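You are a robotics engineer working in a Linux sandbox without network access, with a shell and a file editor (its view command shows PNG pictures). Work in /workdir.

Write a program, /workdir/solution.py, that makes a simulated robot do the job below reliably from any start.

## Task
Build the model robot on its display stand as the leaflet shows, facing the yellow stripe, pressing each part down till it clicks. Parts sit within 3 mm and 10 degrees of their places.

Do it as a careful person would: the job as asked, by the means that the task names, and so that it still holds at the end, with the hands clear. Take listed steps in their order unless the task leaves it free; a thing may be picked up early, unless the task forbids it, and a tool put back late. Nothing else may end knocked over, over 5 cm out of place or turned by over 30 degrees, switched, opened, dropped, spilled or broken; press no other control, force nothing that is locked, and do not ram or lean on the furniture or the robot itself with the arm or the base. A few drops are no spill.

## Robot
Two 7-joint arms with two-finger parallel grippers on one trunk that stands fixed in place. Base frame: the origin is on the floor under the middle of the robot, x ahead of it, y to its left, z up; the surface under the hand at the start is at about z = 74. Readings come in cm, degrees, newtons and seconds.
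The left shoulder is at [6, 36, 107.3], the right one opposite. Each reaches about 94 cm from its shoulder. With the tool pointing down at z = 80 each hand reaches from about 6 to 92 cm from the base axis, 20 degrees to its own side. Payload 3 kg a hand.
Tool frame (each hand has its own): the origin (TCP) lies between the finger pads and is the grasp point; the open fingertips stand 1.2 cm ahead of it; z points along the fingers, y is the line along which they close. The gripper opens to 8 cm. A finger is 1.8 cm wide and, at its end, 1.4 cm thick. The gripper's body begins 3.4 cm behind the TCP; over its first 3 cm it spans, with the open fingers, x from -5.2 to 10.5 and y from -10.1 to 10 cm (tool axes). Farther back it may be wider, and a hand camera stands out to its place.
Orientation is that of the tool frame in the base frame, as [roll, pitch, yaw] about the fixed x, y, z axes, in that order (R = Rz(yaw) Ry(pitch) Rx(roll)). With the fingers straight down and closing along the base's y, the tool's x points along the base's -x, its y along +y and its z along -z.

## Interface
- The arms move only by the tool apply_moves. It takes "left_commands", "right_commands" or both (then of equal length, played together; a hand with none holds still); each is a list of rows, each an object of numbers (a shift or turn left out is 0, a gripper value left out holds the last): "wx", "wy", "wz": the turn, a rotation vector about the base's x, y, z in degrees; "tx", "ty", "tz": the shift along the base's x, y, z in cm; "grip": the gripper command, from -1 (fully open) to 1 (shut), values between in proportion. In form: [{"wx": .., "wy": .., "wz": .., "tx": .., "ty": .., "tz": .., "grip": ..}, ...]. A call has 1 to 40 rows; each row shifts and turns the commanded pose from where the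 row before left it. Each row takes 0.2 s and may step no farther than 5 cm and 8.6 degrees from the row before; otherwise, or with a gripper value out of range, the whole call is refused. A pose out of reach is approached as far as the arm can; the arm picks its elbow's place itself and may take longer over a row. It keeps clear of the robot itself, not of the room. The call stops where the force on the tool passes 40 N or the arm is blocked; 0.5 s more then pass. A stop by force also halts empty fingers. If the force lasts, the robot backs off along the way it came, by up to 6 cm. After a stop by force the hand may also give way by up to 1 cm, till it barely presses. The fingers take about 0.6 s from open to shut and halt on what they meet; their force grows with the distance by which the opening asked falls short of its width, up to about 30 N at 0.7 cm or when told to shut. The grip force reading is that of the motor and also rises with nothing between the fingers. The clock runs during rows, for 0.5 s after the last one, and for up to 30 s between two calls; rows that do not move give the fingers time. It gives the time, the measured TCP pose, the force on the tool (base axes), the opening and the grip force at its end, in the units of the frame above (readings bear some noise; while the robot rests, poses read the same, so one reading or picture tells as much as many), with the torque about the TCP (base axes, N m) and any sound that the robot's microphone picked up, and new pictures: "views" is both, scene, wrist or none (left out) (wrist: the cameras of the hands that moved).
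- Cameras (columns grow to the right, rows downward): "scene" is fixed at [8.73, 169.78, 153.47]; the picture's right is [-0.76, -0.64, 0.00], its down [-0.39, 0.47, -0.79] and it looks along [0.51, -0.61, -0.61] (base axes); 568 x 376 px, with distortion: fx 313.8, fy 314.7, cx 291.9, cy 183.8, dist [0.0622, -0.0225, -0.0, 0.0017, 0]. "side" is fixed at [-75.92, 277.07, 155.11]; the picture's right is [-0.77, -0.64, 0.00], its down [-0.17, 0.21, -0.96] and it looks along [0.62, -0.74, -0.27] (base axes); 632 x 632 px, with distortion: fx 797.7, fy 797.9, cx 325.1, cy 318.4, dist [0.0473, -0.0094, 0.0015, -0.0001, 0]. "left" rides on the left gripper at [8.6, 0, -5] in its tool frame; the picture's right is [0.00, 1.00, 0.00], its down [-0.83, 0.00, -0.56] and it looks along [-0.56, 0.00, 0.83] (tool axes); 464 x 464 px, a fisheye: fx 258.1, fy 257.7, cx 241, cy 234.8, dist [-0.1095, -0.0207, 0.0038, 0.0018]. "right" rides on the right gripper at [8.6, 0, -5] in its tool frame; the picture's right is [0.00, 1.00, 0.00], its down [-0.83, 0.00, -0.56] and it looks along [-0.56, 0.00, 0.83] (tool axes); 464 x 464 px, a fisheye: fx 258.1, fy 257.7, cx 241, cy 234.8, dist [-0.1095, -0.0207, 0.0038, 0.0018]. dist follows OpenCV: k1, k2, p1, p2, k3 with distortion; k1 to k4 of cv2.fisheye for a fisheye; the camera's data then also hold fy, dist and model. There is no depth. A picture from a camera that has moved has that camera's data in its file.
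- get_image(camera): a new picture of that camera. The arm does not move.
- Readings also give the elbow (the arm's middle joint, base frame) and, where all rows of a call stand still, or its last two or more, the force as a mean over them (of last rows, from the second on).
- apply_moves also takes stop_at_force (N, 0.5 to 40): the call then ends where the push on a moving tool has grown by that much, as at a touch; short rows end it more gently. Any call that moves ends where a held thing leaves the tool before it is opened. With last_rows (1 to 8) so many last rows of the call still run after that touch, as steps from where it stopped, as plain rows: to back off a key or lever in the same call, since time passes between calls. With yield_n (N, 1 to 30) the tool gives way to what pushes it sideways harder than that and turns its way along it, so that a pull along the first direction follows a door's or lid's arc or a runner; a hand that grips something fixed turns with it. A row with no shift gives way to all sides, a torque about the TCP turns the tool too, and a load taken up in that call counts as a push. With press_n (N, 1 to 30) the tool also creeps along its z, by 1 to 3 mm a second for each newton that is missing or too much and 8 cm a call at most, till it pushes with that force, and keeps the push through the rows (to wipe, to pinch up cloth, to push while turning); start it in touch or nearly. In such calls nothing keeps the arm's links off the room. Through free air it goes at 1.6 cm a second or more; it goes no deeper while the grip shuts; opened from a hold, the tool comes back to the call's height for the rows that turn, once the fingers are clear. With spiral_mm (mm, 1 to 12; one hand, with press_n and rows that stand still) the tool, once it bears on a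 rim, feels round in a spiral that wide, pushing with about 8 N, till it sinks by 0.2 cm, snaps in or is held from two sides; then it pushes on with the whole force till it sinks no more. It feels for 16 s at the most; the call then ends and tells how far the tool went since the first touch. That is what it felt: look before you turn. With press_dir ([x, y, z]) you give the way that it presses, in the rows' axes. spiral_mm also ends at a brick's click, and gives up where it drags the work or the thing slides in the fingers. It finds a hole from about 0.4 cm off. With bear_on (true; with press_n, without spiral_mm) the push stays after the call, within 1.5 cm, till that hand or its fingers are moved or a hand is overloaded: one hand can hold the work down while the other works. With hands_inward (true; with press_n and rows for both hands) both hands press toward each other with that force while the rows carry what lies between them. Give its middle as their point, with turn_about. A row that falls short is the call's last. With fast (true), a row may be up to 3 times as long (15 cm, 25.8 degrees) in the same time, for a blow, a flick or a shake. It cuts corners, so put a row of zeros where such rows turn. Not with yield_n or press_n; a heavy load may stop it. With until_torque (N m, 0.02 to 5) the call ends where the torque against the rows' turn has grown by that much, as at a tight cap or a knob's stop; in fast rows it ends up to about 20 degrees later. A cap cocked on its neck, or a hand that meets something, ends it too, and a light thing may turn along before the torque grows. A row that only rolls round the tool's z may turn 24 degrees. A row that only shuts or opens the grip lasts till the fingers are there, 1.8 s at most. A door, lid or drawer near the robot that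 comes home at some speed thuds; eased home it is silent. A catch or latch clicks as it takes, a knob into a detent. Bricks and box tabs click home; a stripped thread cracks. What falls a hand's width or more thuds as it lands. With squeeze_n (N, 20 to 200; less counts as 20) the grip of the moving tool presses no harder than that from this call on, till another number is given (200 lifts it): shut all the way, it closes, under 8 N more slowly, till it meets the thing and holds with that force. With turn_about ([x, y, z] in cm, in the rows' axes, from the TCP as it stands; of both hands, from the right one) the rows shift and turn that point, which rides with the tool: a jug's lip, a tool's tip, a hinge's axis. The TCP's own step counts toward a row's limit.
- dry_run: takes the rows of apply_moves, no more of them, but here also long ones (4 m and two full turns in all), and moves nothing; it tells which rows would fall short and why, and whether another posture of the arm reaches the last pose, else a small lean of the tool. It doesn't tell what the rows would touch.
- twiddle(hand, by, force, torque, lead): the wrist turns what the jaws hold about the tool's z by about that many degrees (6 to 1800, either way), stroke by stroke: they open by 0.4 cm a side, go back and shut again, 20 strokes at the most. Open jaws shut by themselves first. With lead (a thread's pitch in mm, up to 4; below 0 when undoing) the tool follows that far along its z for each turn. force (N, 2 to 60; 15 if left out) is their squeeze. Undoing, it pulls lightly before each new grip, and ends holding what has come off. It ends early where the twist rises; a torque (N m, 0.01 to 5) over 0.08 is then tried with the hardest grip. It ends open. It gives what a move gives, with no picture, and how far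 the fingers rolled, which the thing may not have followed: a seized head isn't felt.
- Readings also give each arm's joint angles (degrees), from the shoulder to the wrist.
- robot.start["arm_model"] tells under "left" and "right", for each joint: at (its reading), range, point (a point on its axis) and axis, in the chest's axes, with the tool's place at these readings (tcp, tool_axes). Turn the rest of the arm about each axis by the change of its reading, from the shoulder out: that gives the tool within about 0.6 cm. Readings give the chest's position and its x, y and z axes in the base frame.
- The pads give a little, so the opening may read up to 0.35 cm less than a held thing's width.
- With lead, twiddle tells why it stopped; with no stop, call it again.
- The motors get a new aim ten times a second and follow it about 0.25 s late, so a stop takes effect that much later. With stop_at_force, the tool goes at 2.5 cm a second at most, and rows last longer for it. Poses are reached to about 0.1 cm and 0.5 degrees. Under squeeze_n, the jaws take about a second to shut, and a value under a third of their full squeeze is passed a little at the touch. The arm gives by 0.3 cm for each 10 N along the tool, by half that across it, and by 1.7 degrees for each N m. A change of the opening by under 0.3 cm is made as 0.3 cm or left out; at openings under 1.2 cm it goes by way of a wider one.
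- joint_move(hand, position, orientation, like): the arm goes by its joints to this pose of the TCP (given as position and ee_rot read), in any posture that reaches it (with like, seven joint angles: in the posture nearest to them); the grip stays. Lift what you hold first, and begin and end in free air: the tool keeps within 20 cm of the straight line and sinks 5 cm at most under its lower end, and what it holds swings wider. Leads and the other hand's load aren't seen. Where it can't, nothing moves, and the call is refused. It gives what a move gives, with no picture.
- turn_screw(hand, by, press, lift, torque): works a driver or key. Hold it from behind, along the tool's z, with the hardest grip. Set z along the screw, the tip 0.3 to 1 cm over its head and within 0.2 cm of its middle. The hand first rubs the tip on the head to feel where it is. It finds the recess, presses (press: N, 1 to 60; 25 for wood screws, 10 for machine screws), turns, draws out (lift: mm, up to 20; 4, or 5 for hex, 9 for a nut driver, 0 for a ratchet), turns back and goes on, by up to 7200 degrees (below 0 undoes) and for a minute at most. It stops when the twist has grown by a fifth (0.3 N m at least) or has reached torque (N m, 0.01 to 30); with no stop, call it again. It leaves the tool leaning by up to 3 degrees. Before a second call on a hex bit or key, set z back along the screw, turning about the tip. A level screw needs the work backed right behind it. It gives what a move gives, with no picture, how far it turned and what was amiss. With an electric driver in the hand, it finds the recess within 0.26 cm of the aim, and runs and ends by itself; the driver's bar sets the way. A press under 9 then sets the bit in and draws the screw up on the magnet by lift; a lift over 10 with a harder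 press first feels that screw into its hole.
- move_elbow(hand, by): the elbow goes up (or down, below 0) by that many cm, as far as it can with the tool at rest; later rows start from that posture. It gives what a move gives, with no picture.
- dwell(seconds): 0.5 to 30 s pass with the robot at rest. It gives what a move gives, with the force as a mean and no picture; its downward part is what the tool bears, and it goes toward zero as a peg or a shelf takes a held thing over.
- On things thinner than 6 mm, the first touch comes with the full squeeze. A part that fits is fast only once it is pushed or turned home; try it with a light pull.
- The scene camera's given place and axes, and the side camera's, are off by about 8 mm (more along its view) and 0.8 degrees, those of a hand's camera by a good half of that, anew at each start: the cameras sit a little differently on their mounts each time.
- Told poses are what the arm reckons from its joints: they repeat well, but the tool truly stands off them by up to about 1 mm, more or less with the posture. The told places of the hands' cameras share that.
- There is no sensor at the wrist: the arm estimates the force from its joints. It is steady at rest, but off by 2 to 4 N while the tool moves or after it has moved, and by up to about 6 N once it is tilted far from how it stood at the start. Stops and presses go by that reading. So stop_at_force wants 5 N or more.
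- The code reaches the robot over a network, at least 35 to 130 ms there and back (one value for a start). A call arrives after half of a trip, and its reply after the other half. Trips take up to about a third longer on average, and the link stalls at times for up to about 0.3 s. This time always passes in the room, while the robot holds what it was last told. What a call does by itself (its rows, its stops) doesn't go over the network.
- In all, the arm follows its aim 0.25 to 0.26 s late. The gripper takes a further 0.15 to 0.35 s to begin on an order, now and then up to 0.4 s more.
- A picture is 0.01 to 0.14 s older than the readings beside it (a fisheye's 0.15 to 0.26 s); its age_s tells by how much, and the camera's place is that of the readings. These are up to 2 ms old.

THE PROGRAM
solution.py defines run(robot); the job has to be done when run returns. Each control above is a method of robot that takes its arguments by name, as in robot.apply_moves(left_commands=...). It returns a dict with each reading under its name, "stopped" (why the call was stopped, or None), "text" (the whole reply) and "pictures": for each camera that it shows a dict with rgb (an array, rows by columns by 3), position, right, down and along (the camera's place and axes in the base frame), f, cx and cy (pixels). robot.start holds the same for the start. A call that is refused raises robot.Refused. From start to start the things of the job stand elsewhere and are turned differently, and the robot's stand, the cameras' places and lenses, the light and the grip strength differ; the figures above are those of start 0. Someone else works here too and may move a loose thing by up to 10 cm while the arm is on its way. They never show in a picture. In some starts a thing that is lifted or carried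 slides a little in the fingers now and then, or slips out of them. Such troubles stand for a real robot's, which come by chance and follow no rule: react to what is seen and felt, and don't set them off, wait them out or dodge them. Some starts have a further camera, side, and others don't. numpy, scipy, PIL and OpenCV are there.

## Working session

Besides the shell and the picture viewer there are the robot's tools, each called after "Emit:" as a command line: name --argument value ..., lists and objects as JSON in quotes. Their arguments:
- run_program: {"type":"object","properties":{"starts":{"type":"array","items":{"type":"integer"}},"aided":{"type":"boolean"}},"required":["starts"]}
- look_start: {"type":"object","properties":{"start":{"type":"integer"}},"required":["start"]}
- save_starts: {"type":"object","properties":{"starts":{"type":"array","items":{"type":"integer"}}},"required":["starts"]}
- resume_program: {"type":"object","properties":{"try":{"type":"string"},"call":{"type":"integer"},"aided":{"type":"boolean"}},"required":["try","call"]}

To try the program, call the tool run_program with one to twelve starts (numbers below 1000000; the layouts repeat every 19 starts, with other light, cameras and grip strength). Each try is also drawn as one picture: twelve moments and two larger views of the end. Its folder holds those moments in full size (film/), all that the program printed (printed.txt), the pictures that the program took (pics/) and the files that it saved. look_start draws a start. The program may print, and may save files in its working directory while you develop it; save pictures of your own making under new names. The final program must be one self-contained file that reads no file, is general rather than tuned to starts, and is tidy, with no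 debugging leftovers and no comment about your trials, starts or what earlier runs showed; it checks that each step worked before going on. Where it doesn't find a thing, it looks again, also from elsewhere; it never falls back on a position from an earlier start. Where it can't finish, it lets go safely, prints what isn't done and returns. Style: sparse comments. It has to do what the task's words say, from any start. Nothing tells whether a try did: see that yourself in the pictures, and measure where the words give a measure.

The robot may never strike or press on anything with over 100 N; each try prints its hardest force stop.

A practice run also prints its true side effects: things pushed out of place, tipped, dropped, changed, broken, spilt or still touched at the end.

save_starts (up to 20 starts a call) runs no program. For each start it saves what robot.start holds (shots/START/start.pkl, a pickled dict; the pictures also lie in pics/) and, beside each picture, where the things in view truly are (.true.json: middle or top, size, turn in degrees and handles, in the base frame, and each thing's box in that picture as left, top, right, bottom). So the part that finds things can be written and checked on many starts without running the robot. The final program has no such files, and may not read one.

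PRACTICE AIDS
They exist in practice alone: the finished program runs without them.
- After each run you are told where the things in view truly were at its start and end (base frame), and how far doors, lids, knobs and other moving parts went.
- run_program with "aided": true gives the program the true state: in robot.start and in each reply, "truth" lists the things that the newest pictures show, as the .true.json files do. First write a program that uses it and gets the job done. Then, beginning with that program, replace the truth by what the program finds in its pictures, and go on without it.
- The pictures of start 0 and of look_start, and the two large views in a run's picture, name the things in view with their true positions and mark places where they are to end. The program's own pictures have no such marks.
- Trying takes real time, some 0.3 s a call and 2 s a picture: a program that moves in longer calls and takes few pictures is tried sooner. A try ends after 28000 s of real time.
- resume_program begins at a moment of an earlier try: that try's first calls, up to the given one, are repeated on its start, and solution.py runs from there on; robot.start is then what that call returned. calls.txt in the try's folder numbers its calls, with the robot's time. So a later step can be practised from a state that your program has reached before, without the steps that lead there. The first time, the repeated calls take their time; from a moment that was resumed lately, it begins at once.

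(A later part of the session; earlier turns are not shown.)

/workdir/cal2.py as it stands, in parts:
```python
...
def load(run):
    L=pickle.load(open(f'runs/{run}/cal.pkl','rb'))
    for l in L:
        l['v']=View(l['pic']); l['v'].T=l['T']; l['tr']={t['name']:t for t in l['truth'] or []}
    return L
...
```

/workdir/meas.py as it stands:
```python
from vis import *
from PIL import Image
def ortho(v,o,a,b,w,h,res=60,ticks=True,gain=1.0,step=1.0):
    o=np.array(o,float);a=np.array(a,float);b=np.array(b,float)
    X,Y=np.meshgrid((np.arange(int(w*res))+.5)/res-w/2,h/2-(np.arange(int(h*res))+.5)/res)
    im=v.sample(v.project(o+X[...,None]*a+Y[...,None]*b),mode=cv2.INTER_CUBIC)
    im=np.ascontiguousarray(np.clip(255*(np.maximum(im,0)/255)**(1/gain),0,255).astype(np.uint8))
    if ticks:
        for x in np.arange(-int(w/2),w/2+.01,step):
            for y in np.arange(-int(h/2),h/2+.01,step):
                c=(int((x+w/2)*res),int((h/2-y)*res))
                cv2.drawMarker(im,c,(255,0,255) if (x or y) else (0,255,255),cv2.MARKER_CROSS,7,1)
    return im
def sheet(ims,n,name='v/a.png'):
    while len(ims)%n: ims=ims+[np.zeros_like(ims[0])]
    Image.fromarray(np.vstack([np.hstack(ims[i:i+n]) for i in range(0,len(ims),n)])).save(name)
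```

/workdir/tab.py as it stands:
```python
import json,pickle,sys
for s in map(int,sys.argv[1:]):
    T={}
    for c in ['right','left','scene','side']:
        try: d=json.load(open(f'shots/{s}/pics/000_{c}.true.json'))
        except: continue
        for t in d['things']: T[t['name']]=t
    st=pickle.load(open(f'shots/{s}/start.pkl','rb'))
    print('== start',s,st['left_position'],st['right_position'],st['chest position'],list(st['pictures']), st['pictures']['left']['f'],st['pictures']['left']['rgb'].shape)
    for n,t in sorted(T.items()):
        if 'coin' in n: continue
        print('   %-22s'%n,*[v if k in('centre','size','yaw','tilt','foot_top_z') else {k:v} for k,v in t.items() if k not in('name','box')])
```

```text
truly, parts that move: wind-up radio crank turns from 0 (shut) to 360 (open) degrees: -0 at the start, -0 to -0 on the way, -0 at the end; calculator clear button slides from 0 (shut) to 2 (open) mm: -0 at the start, -0 to -0 on the way, -0 at the end; calculator zero button slides from 0 (shut) to 2 (open) mm: -0 at the start, -0 to -0 on the way, -0 at the end; spares drawer slides from 0 (shut) to 95 (open) mm: 0 at the start, 0 to 0 on the way, 0 at the end; washers drawer slides from 0 (shut) to 95 (open) mm: 0 at the start, 0 to 0 on the way, 0 at the end; calculator plus button slides from 0 (shut) to 2 (open) mm: -0 at the start, -0 to -0 on the way, -0 at the end; calculator equals button slides from 0 (shut) to 2 (open) mm: -0 at the start, -0 to -0 on the way, -0 at the end; wind-up radio mode switch slides from 0 (shut) to 16 (open) mm: 0 at the start, 0 to 0 on the way, 0 at the end
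Cannot go on: the shield could not be fitted (None).
Not fitted: shield, mallet.
built 11 calls 1098 pictures 170 cpu 245 min 59

start 55: the program ran to its end; ended at 1742 s after 1187 calls; force stops 0; side effects: none; picture: runs/020_start55/film.png
truly, at the start (base frame, cm): red trimmed leg middle [61.9, 4.2, 76.4], turned 19.0 degrees; green trimmed leg middle [62.1, -6.9, 76.3], turned 94.0 degrees; robot waist middle [55.2, 24.2, 75.7], turned -105.0 degrees; robot chest middle [61.5, 12.4, 77.3], turned 100.0 degrees; robot backpack middle [66.2, 55.3, 75.5], turned 85.0 degrees; red trimmed arm middle [71.8, 23.6, 76.7], turned 1.0 degrees; red shoulder guard middle [55.9, 38.9, 75.4], turned 179.0 degrees; green trimmed arm middle [76.2, -3.9, 76.2], turned 122.0 degrees; green shoulder guard middle [66.4, -11.8, 75.6], turned 93.0 degrees; robot head middle [79.8, -33.0, 76.4], turned 13.0 degrees; yellow beacon middle [79.1, -15.8, 75.5], turned 97.0 degrees; robot shield middle [64.3, -19.7, 75.9], turned 58.0 degrees; robot mallet middle [62.8, -27.4, 75.6], turned -176.0 degrees; robot leaflet middle [92.9, -13.0, 87.3], turned -90.0 degrees; spares drawer middle [68.1, -60.4, 102.4], slid to 0.0 (shut 0.0, open 9.5); washers drawer middle [68.1, -60.4, 108.3], slid to 0.0 (shut 0.0, open 9.5)
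truly, at the end (base frame, cm): red trimmed leg middle [71.7, 12.2, 80.0], turned -90.0 degrees; green trimmed leg middle [71.7, 7.6, 80.0], turned -89.0 degrees; robot waist middle [72.2, 9.9, 84.2], turned -90.0 degrees; robot chest middle [73.0, 9.9, 87.3], turned -90.0 degrees; robot backpack middle [75.1, 9.9, 88.3], turned -90.0 degrees; red trimmed arm middle [70.1, 14.6, 86.1], turned -90.0 degrees; red shoulder guard middle [72.3, 15.2, 89.5], turned -90.0 degrees; green trimmed arm middle [70.1, 5.2, 86.1], turned -90.0 degrees; green shoulder guard middle [72.3, 4.6, 89.5], turned 89.0 degrees; robot head middle [72.3, 9.9, 90.7], turned -90.0 degrees; yellow beacon middle [72.3, 9.9, 92.7], turned -64.0 degrees; robot shield middle [67.2, 4.4, 84.5], turned -90.0 degrees; robot mallet middle [67.6, 15.4, 87.3], turned 90.0 degrees; wind-up radio crank middle [74.2, 64.4, 83.9], turned to -0.0 degrees (shut 0.0, open 360.0); spares drawer middle [68.1, -60.4, 102.4], slid to 0.0 (shut 0.0, open 9.5); washers drawer middle [68.1, -60.4, 108.3], slid to 0.0 (shut 0.0, open 9.5)
truly, parts that move: spares drawer slides from 0 (shut) to 95 (open) mm: 0 at the start, 0 to 0 on the way, 0 at the end; washers drawer slides from 0 (shut) to 95 (open) mm: 0 at the start, 0 to 0 on the way, 0 at the end; cells drawer slides from 0 (shut) to 95 (open) mm: -0 at the start, -0 to -0 on the way, -0 at the end; calculator plus button slides from 0 (shut) to 2 (open) mm: -0 at the start, -0 to -0 on the way, -0 at the end; calculator clear button slides from 0 (shut) to 2 (open) mm: -0 at the start, -0 to -0 on the way, -0 at the end; calculator zero button slides from 0 (shut) to 2 (open) mm: -0 at the start, -0 to -0 on the way, -0 at the end; calculator equals button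 slides from 0 (shut) to 2 (open) mm: -0 at the start, -0 to -0 on the way, -0 at the end; wind-up radio crank turns from 0 (shut) to 360 (open) degrees: -0 at the start, -0 to -0 on the way, -0 at the end
All parts are on the model.
built 13 calls 1187 pictures 144 cpu 213 min 57

start 56: the program ran to its end; ended at 1658 s after 1076 calls; force stops 0; side effects: none; picture: runs/020_start56/film.png
truly, at the start (base frame, cm): red trimmed leg middle [58.7, 25.8, 76.4], turned -60.0 degrees; green trimmed leg middle [67.4, -21.6, 76.3], turned 38.0 degrees; robot waist middle [61.3, 1.9, 76.0], turned -67.0 degrees; robot chest middle [74.7, 25.1, 77.3], turned -86.0 degrees; robot backpack middle [69.2, 45.2, 75.5], turned -88.0 degrees; red trimmed arm middle [75.5, 16.6, 76.7], turned 126.0 degrees; red shoulder guard middle [65.4, 35.6, 75.6], turned -160.0 degrees; green trimmed arm middle [75.9, -15.6, 76.2], turned 115.0 degrees; green shoulder guard middle [75.6, -23.9, 75.6], turned -18.0 degrees; robot head middle [57.3, -8.3, 76.4], turned 167.0 degrees; yellow beacon middle [68.7, -34.1, 75.5], turned -13.0 degrees; robot shield middle [55.2, -38.6, 75.7], turned 146.0 degrees; robot mallet middle [79.7, -30.3, 75.3], turned 0.0 degrees; blue craft board middle [68.5, 0.0, 76.2], turned -90.0 degrees; display stand middle [72.0, 0.0, 75.8], turned -90.0 degrees; robot leaflet middle [92.9, -23.0, 87.3], turned -90.0 degrees
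truly, at the end (base frame, cm): red trimmed leg middle [71.6, 2.2, 80.0], turned -89.0 degrees; green trimmed leg middle [71.6, -2.4, 80.0], turned -89.0 degrees; robot waist middle [72.2, -0.1, 84.2], turned -89.0 degrees; robot chest middle [73.0, -0.1, 87.3], turned -90.0 degrees; robot backpack middle [75.1, -0.1, 88.4], turned -87.0 degrees; red trimmed arm middle [70.0, 4.5, 86.1], turned -89.0 degrees; red shoulder guard middle [72.2, 5.2, 89.5], turned 90.0 degrees; green trimmed arm middle [70.1, -4.8, 86.1], turned -89.0 degrees; green shoulder guard middle [72.3, -5.4, 89.5], turned 91.0 degrees; robot head middle [72.2, -0.1, 90.7], turned -90.0 degrees; yellow beacon middle [72.2, -0.1, 92.7], turned 144.0 degrees; robot shield middle [67.2, -5.7, 84.7], turned -89.0 degrees; robot mallet middle [67.5, 5.3, 87.3], turned 92.0 degrees; wind-up radio crank middle [77.1, 53.5, 83.9], turned to -0.0 degrees (shut 0.0, open 360.0); spares drawer middle [68.1, -70.4, 102.4], slid to 0.0 (shut 0.0, open 9.5); washers drawer middle [68.1, -70.4, 108.3], slid to 0.0 (shut 0.0, open 9.5)
truly, parts that move: spares drawer slides from 0 (shut) to 95 (open) mm: 0 at the start, 0 to 0 on the way, 0 at the end; cells drawer slides from 0 (shut) to 95 (open) mm: -0 at the start, -0 to -0 on the way, -0 at the end; calculator plus button slides from 0 (shut) to 2 (open) mm: -0 at the start, -0 to -0 on the way, -0 at the end; calculator clear button slides from 0 (shut) to 2 (open) mm: -0 at the start, -0 to -0 on the way, -0 at the end; calculator zero button slides from 0 (shut) to 2 (open) mm: -0 at the start, -0 to -0 on the way, -0 at the end; calculator equals button slides from 0 (shut) to 2 (open) mm: -0 at the start, -0 to -0 on the way, -0 at the end; wind-up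 radio crank turns from 0 (shut) to 360 (open) degrees: -0 at the start, -0 to -0 on the way, -0 at the end; wind-up radio mode switch slides from 0 (shut) to 16 (open) mm: 0 at the start, 0 to 0 on the way, 0 at the end
All parts are on the model.
Pressed hard but not heard to click: 1 of the joints.
built 13 calls 1076 pictures 133 cpu 277 min 56

start 57: the program ran to its end; ended at 1889 s after 1135 calls; force stops 0; side effects: none; picture: runs/020_start57/film.png
truly, at the start (base frame, cm): red trimmed leg middle [65.3, 12.2, 76.4], turned 19.0 degrees; green trimmed leg middle [62.1, -36.5, 76.3], turned -95.0 degrees; robot waist middle [63.6, 20.7, 76.0], turned -170.0 degrees; robot chest middle [66.9, 31.1, 77.3], turned 91.0 degrees; robot backpack middle [71.8, 40.7, 75.8], turned -78.0 degrees; red trimmed arm middle [51.7, 1.8, 76.7], turned 107.0 degrees; red shoulder guard middle [50.6, 34.2, 75.4], turned -64.0 degrees; green trimmed arm middle [74.8, -33.4, 75.9], turned -7.0 degrees; green shoulder guard middle [71.9, -14.4, 75.6], turned -109.0 degrees; robot head middle [50.4, -24.4, 76.1], turned -23.0 degrees; yellow beacon middle [74.9, -25.0, 75.5], turned -22.0 degrees; robot shield middle [64.0, -30.0, 75.9], turned 102.0 degrees; robot mallet middle [57.4, -37.7, 75.6], turned 41.0 degrees; blue craft board middle [63.5, 0.0, 76.2], turned -90.0 degrees; display stand middle [67.0, 0.0, 75.8], turned -90.0 degrees; calculator clear button middle [79.1, 19.1, 75.6], slid to -0.0 (shut 0.0, open 0.2)
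truly, at the end (base frame, cm): red trimmed leg middle [66.7, 2.4, 80.0], turned -90.0 degrees; green trimmed leg middle [66.7, -2.2, 80.0], turned -90.0 degrees; robot waist middle [67.2, 0.1, 84.2], turned -90.0 degrees; robot chest middle [68.0, 0.1, 87.3], turned -90.0 degrees; robot backpack middle [70.1, 0.1, 88.4], turned -90.0 degrees; red trimmed arm middle [65.1, 4.8, 86.1], turned -90.0 degrees; red shoulder guard middle [67.3, 5.4, 89.5], turned -90.0 degrees; green trimmed arm middle [65.1, -4.6, 86.1], turned -90.0 degrees; green shoulder guard middle [67.3, -5.2, 89.5], turned -90.0 degrees; robot head middle [67.3, 0.1, 90.7], turned -90.0 degrees; yellow beacon middle [67.3, 0.1, 92.7], turned -128.0 degrees; robot shield middle [62.2, -5.4, 84.5], turned -91.0 degrees; robot mallet middle [62.6, 5.6, 87.3], turned -89.0 degrees; spares drawer middle [63.1, -70.4, 102.4], slid to 0.0 (shut 0.0, open 9.5); washers drawer middle [63.1, -70.4, 108.3], slid to 0.0 (shut 0.0, open 9.5); wind-up radio crank middle [70.5, 58.6, 83.9], turned to -0.0 degrees (shut 0.0, open 360.0)
truly, parts that move: calculator clear button slides from 0 (shut) to 2 (open) mm: -0 at the start, -0 to -0 on the way, -0 at the end; spares drawer slides from 0 (shut) to 95 (open) mm: 0 at the start, 0 to 0 on the way, 0 at the end; washers drawer slides from 0 (shut) to 95 (open) mm: 0 at the start, 0 to 0 on the way, 0 at the end; cells drawer slides from 0 (shut) to 95 (open) mm: -0 at the start, -0 to -0 on the way, -0 at the end; calculator plus button slides from 0 (shut) to 2 (open) mm: -0 at the start, -0 to -0 on the way, -0 at the end; calculator zero button slides from 0 (shut) to 2 (open) mm: -0 at the start, -0 to -0 on the way, -0 at the end; calculator equals button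 slides from 0 (shut) to 2 (open) mm: -0 at the start, -0 to -0 on the way, -0 at the end; wind-up radio crank turns from 0 (shut) to 360 (open) degrees: -0 at the start, -0 to -0 on the way, -0 at the end
All parts are on the model.
built 13 calls 1135 pictures 150 cpu 308 min 63

start 59: the program ran to its end; ended at 821 s after 464 calls; force stops 0; side effects: rb pack on the floor; picture: runs/020_start59/film.png
truly, at the start (base frame, cm): red trimmed leg middle [64.3, 17.6, 76.4], turned -72.0 degrees; green trimmed leg middle [72.4, -23.6, 76.3], turned 70.0 degrees; robot waist middle [61.2, 26.5, 76.0], turned 133.0 degrees; robot chest middle [74.4, 15.3, 77.3], turned -53.0 degrees; robot backpack middle [61.0, 40.5, 75.8], turned 118.0 degrees; red trimmed arm middle [57.2, 5.1, 76.7], turned 101.0 degrees; red shoulder guard middle [76.1, 34.9, 75.6], turned 81.0 degrees; green trimmed arm middle [72.6, -15.7, 76.2], turned 84.0 degrees; green shoulder guard middle [76.4, -44.5, 75.4], turned -117.0 degrees; robot head middle [62.1, -36.7, 76.4], turned 173.0 degrees; yellow beacon middle [82.3, -33.5, 74.8], turned -16.0 degrees; robot shield middle [75.1, -31.5, 75.9], turned 81.0 degrees; robot mallet middle [60.8, -10.4, 75.6], turned -85.0 degrees; robot leaflet middle [92.9, -23.0, 87.3], turned -90.0 degrees; wind-up radio crank middle [76.1, 56.6, 83.9], turned to -0.0 degrees (shut 0.0, open 360.0); blue craft board middle [68.5, 0.0, 76.2], turned -90.0 degrees
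truly, at the end (base frame, cm): red trimmed leg middle [71.5, 2.3, 80.0], turned -90.0 degrees; green trimmed leg middle [71.5, -2.3, 80.0], turned -90.0 degrees; robot waist middle [72.0, 0.0, 84.2], turned -90.0 degrees; robot chest middle [72.8, 0.0, 87.3], turned -90.0 degrees; robot backpack middle [38.0, 36.2, 1.0], turned 6.0 degrees; red trimmed arm middle [57.2, 5.1, 76.7], turned 101.0 degrees; red shoulder guard middle [76.1, 34.9, 75.6], turned 81.0 degrees; green trimmed arm middle [72.6, -15.7, 76.2], turned 84.0 degrees; green shoulder guard middle [76.4, -44.6, 75.4], turned -116.0 degrees; robot head middle [62.1, -36.7, 76.4], turned 173.0 degrees; yellow beacon middle [82.3, -33.5, 74.8], turned -16.0 degrees; robot shield middle [75.1, -31.5, 75.9], turned 81.0 degrees; robot mallet middle [60.8, -10.4, 75.6], turned -85.0 degrees; wind-up radio crank middle [76.1, 56.6, 83.9], turned to -0.0 degrees (shut 0.0, open 360.0); spares drawer middle [68.1, -70.4, 102.4], slid to 0.0 (shut 0.0, open 9.5); washers drawer middle [68.1, -70.4, 108.3], slid to 0.0 (shut 0.0, open 9.5)
truly, parts that move: wind-up radio crank turns from 0 (shut) to 360 (open) degrees: -0 at the start, -0 to -0 on the way, -0 at the end; spares drawer slides from 0 (shut) to 95 (open) mm: 0 at the start, 0 to 0 on the way, 0 at the end; washers drawer slides from 0 (shut) to 95 (open) mm: 0 at the start, 0 to 0 on the way, 0 at the end; cells drawer slides from 0 (shut) to 95 (open) mm: -0 at the start, -0 to -0 on the way, -0 at the end; calculator plus button slides from 0 (shut) to 2 (open) mm: -0 at the start, -0 to -0 on the way, -0 at the end; calculator clear button slides from 0 (shut) to 2 (open) mm: -0 at the start, -0 to -0 on the way, -0 at the end; calculator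 zero button slides from 0 (shut) to 2 (open) mm: -0 at the start, -0 to -0 on the way, -0 at the end; calculator equals button slides from 0 (shut) to 2 (open) mm: -0 at the start, -0 to -0 on the way, -0 at the end
Cannot go on: the backpack could not be fitted (the left hand finds no place to look from).
Not fitted: backpack, green arm, red arm, head, beacon, green guard, red guard, shield, mallet.
built 4 calls 464 pictures 89 cpu 262 min 26

start 60: the program ran to its end; ended at 2096 s after 1190 calls; force stops 0; side effects: none; picture: runs/020_start60/film.png
truly, at the start (base frame, cm): red trimmed leg middle [58.0, -2.7, 76.4], turned -139.0 degrees; green trimmed leg middle [78.1, -36.2, 76.3], turned -129.0 degrees; robot waist middle [65.1, 7.8, 76.0], turned 161.0 degrees; robot chest middle [74.7, 15.1, 77.3], turned -86.0 degrees; robot backpack middle [58.4, 32.0, 75.8], turned -154.0 degrees; red trimmed arm middle [78.3, 4.3, 76.7], turned 47.0 degrees; red shoulder guard middle [61.7, 20.1, 75.6], turned 17.0 degrees; green trimmed arm middle [62.7, -32.5, 76.2], turned -108.0 degrees; green shoulder guard middle [69.5, -28.7, 75.6], turned 174.0 degrees; robot head middle [67.7, -52.8, 76.4], turned 109.0 degrees; yellow beacon middle [67.4, -46.3, 75.5], turned -12.0 degrees; robot shield middle [67.8, -38.7, 75.9], turned -145.0 degrees; robot mallet middle [69.6, -21.5, 75.6], turned 89.0 degrees; wind-up radio crank middle [75.3, 45.4, 83.9], turned to -0.0 degrees (shut 0.0, open 360.0); five hundred yen coin middle [85.5, 18.1, 74.5], turned 0.0 degrees; fifty yen coin middle [85.5, 24.8, 74.5], turned -31.0 degrees
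truly, at the end (base frame, cm): red trimmed leg middle [71.6, -7.7, 80.0], turned -90.0 degrees; green trimmed leg middle [71.6, -12.3, 80.0], turned -90.0 degrees; robot waist middle [72.1, -10.0, 84.2], turned -90.0 degrees; robot chest middle [73.0, -10.0, 87.3], turned -90.0 degrees; robot backpack middle [75.0, -10.0, 88.4], turned -90.0 degrees; red trimmed arm middle [70.0, -5.4, 86.1], turned -90.0 degrees; red shoulder guard middle [72.2, -4.7, 89.5], turned -89.0 degrees; green trimmed arm middle [70.0, -14.7, 86.1], turned -90.0 degrees; green shoulder guard middle [72.2, -15.3, 89.5], turned 90.0 degrees; robot head middle [72.2, -10.0, 90.8], turned -90.0 degrees; yellow beacon middle [72.2, -10.0, 92.8], turned 108.0 degrees; robot shield middle [61.8, -33.3, 75.9], turned -25.0 degrees; robot mallet middle [69.7, -21.4, 75.6], turned 89.0 degrees; wind-up radio crank middle [75.3, 45.4, 83.9], turned to -0.0 degrees (shut 0.0, open 360.0); spares drawer middle [68.1, -80.4, 102.4], slid to 0.0 (shut 0.0, open 9.5); washers drawer middle [68.1, -80.4, 108.3], slid to 0.0 (shut 0.0, open 9.5)
truly, parts that move: wind-up radio crank turns from 0 (shut) to 360 (open) degrees: -0 at the start, -0 to -0 on the way, -0 at the end; spares drawer slides from 0 (shut) to 95 (open) mm: 0 at the start, 0 to 0 on the way, 0 at the end; cells drawer slides from 0 (shut) to 95 (open) mm: -0 at the start, -0 to -0 on the way, -0 at the end; calculator plus button slides from 0 (shut) to 2 (open) mm: -0 at the start, -0 to -0 on the way, -0 at the end; calculator clear button slides from 0 (shut) to 2 (open) mm: -0 at the start, -0 to -0 on the way, -0 at the end; calculator zero button slides from 0 (shut) to 2 (open) mm: -0 at the start, -0 to -0 on the way, -0 at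 the end; calculator equals button slides from 0 (shut) to 2 (open) mm: -0 at the start, -0 to -0 on the way, -0 at the end; wind-up radio mode switch slides from 0 (shut) to 16 (open) mm: 0 at the start, 0 to 0 on the way, 0 at the end
Cannot go on: the shield could not be fitted (None).
Not fitted: shield, mallet.
built 11 calls 1190 pictures 200 cpu 348 min 63
```

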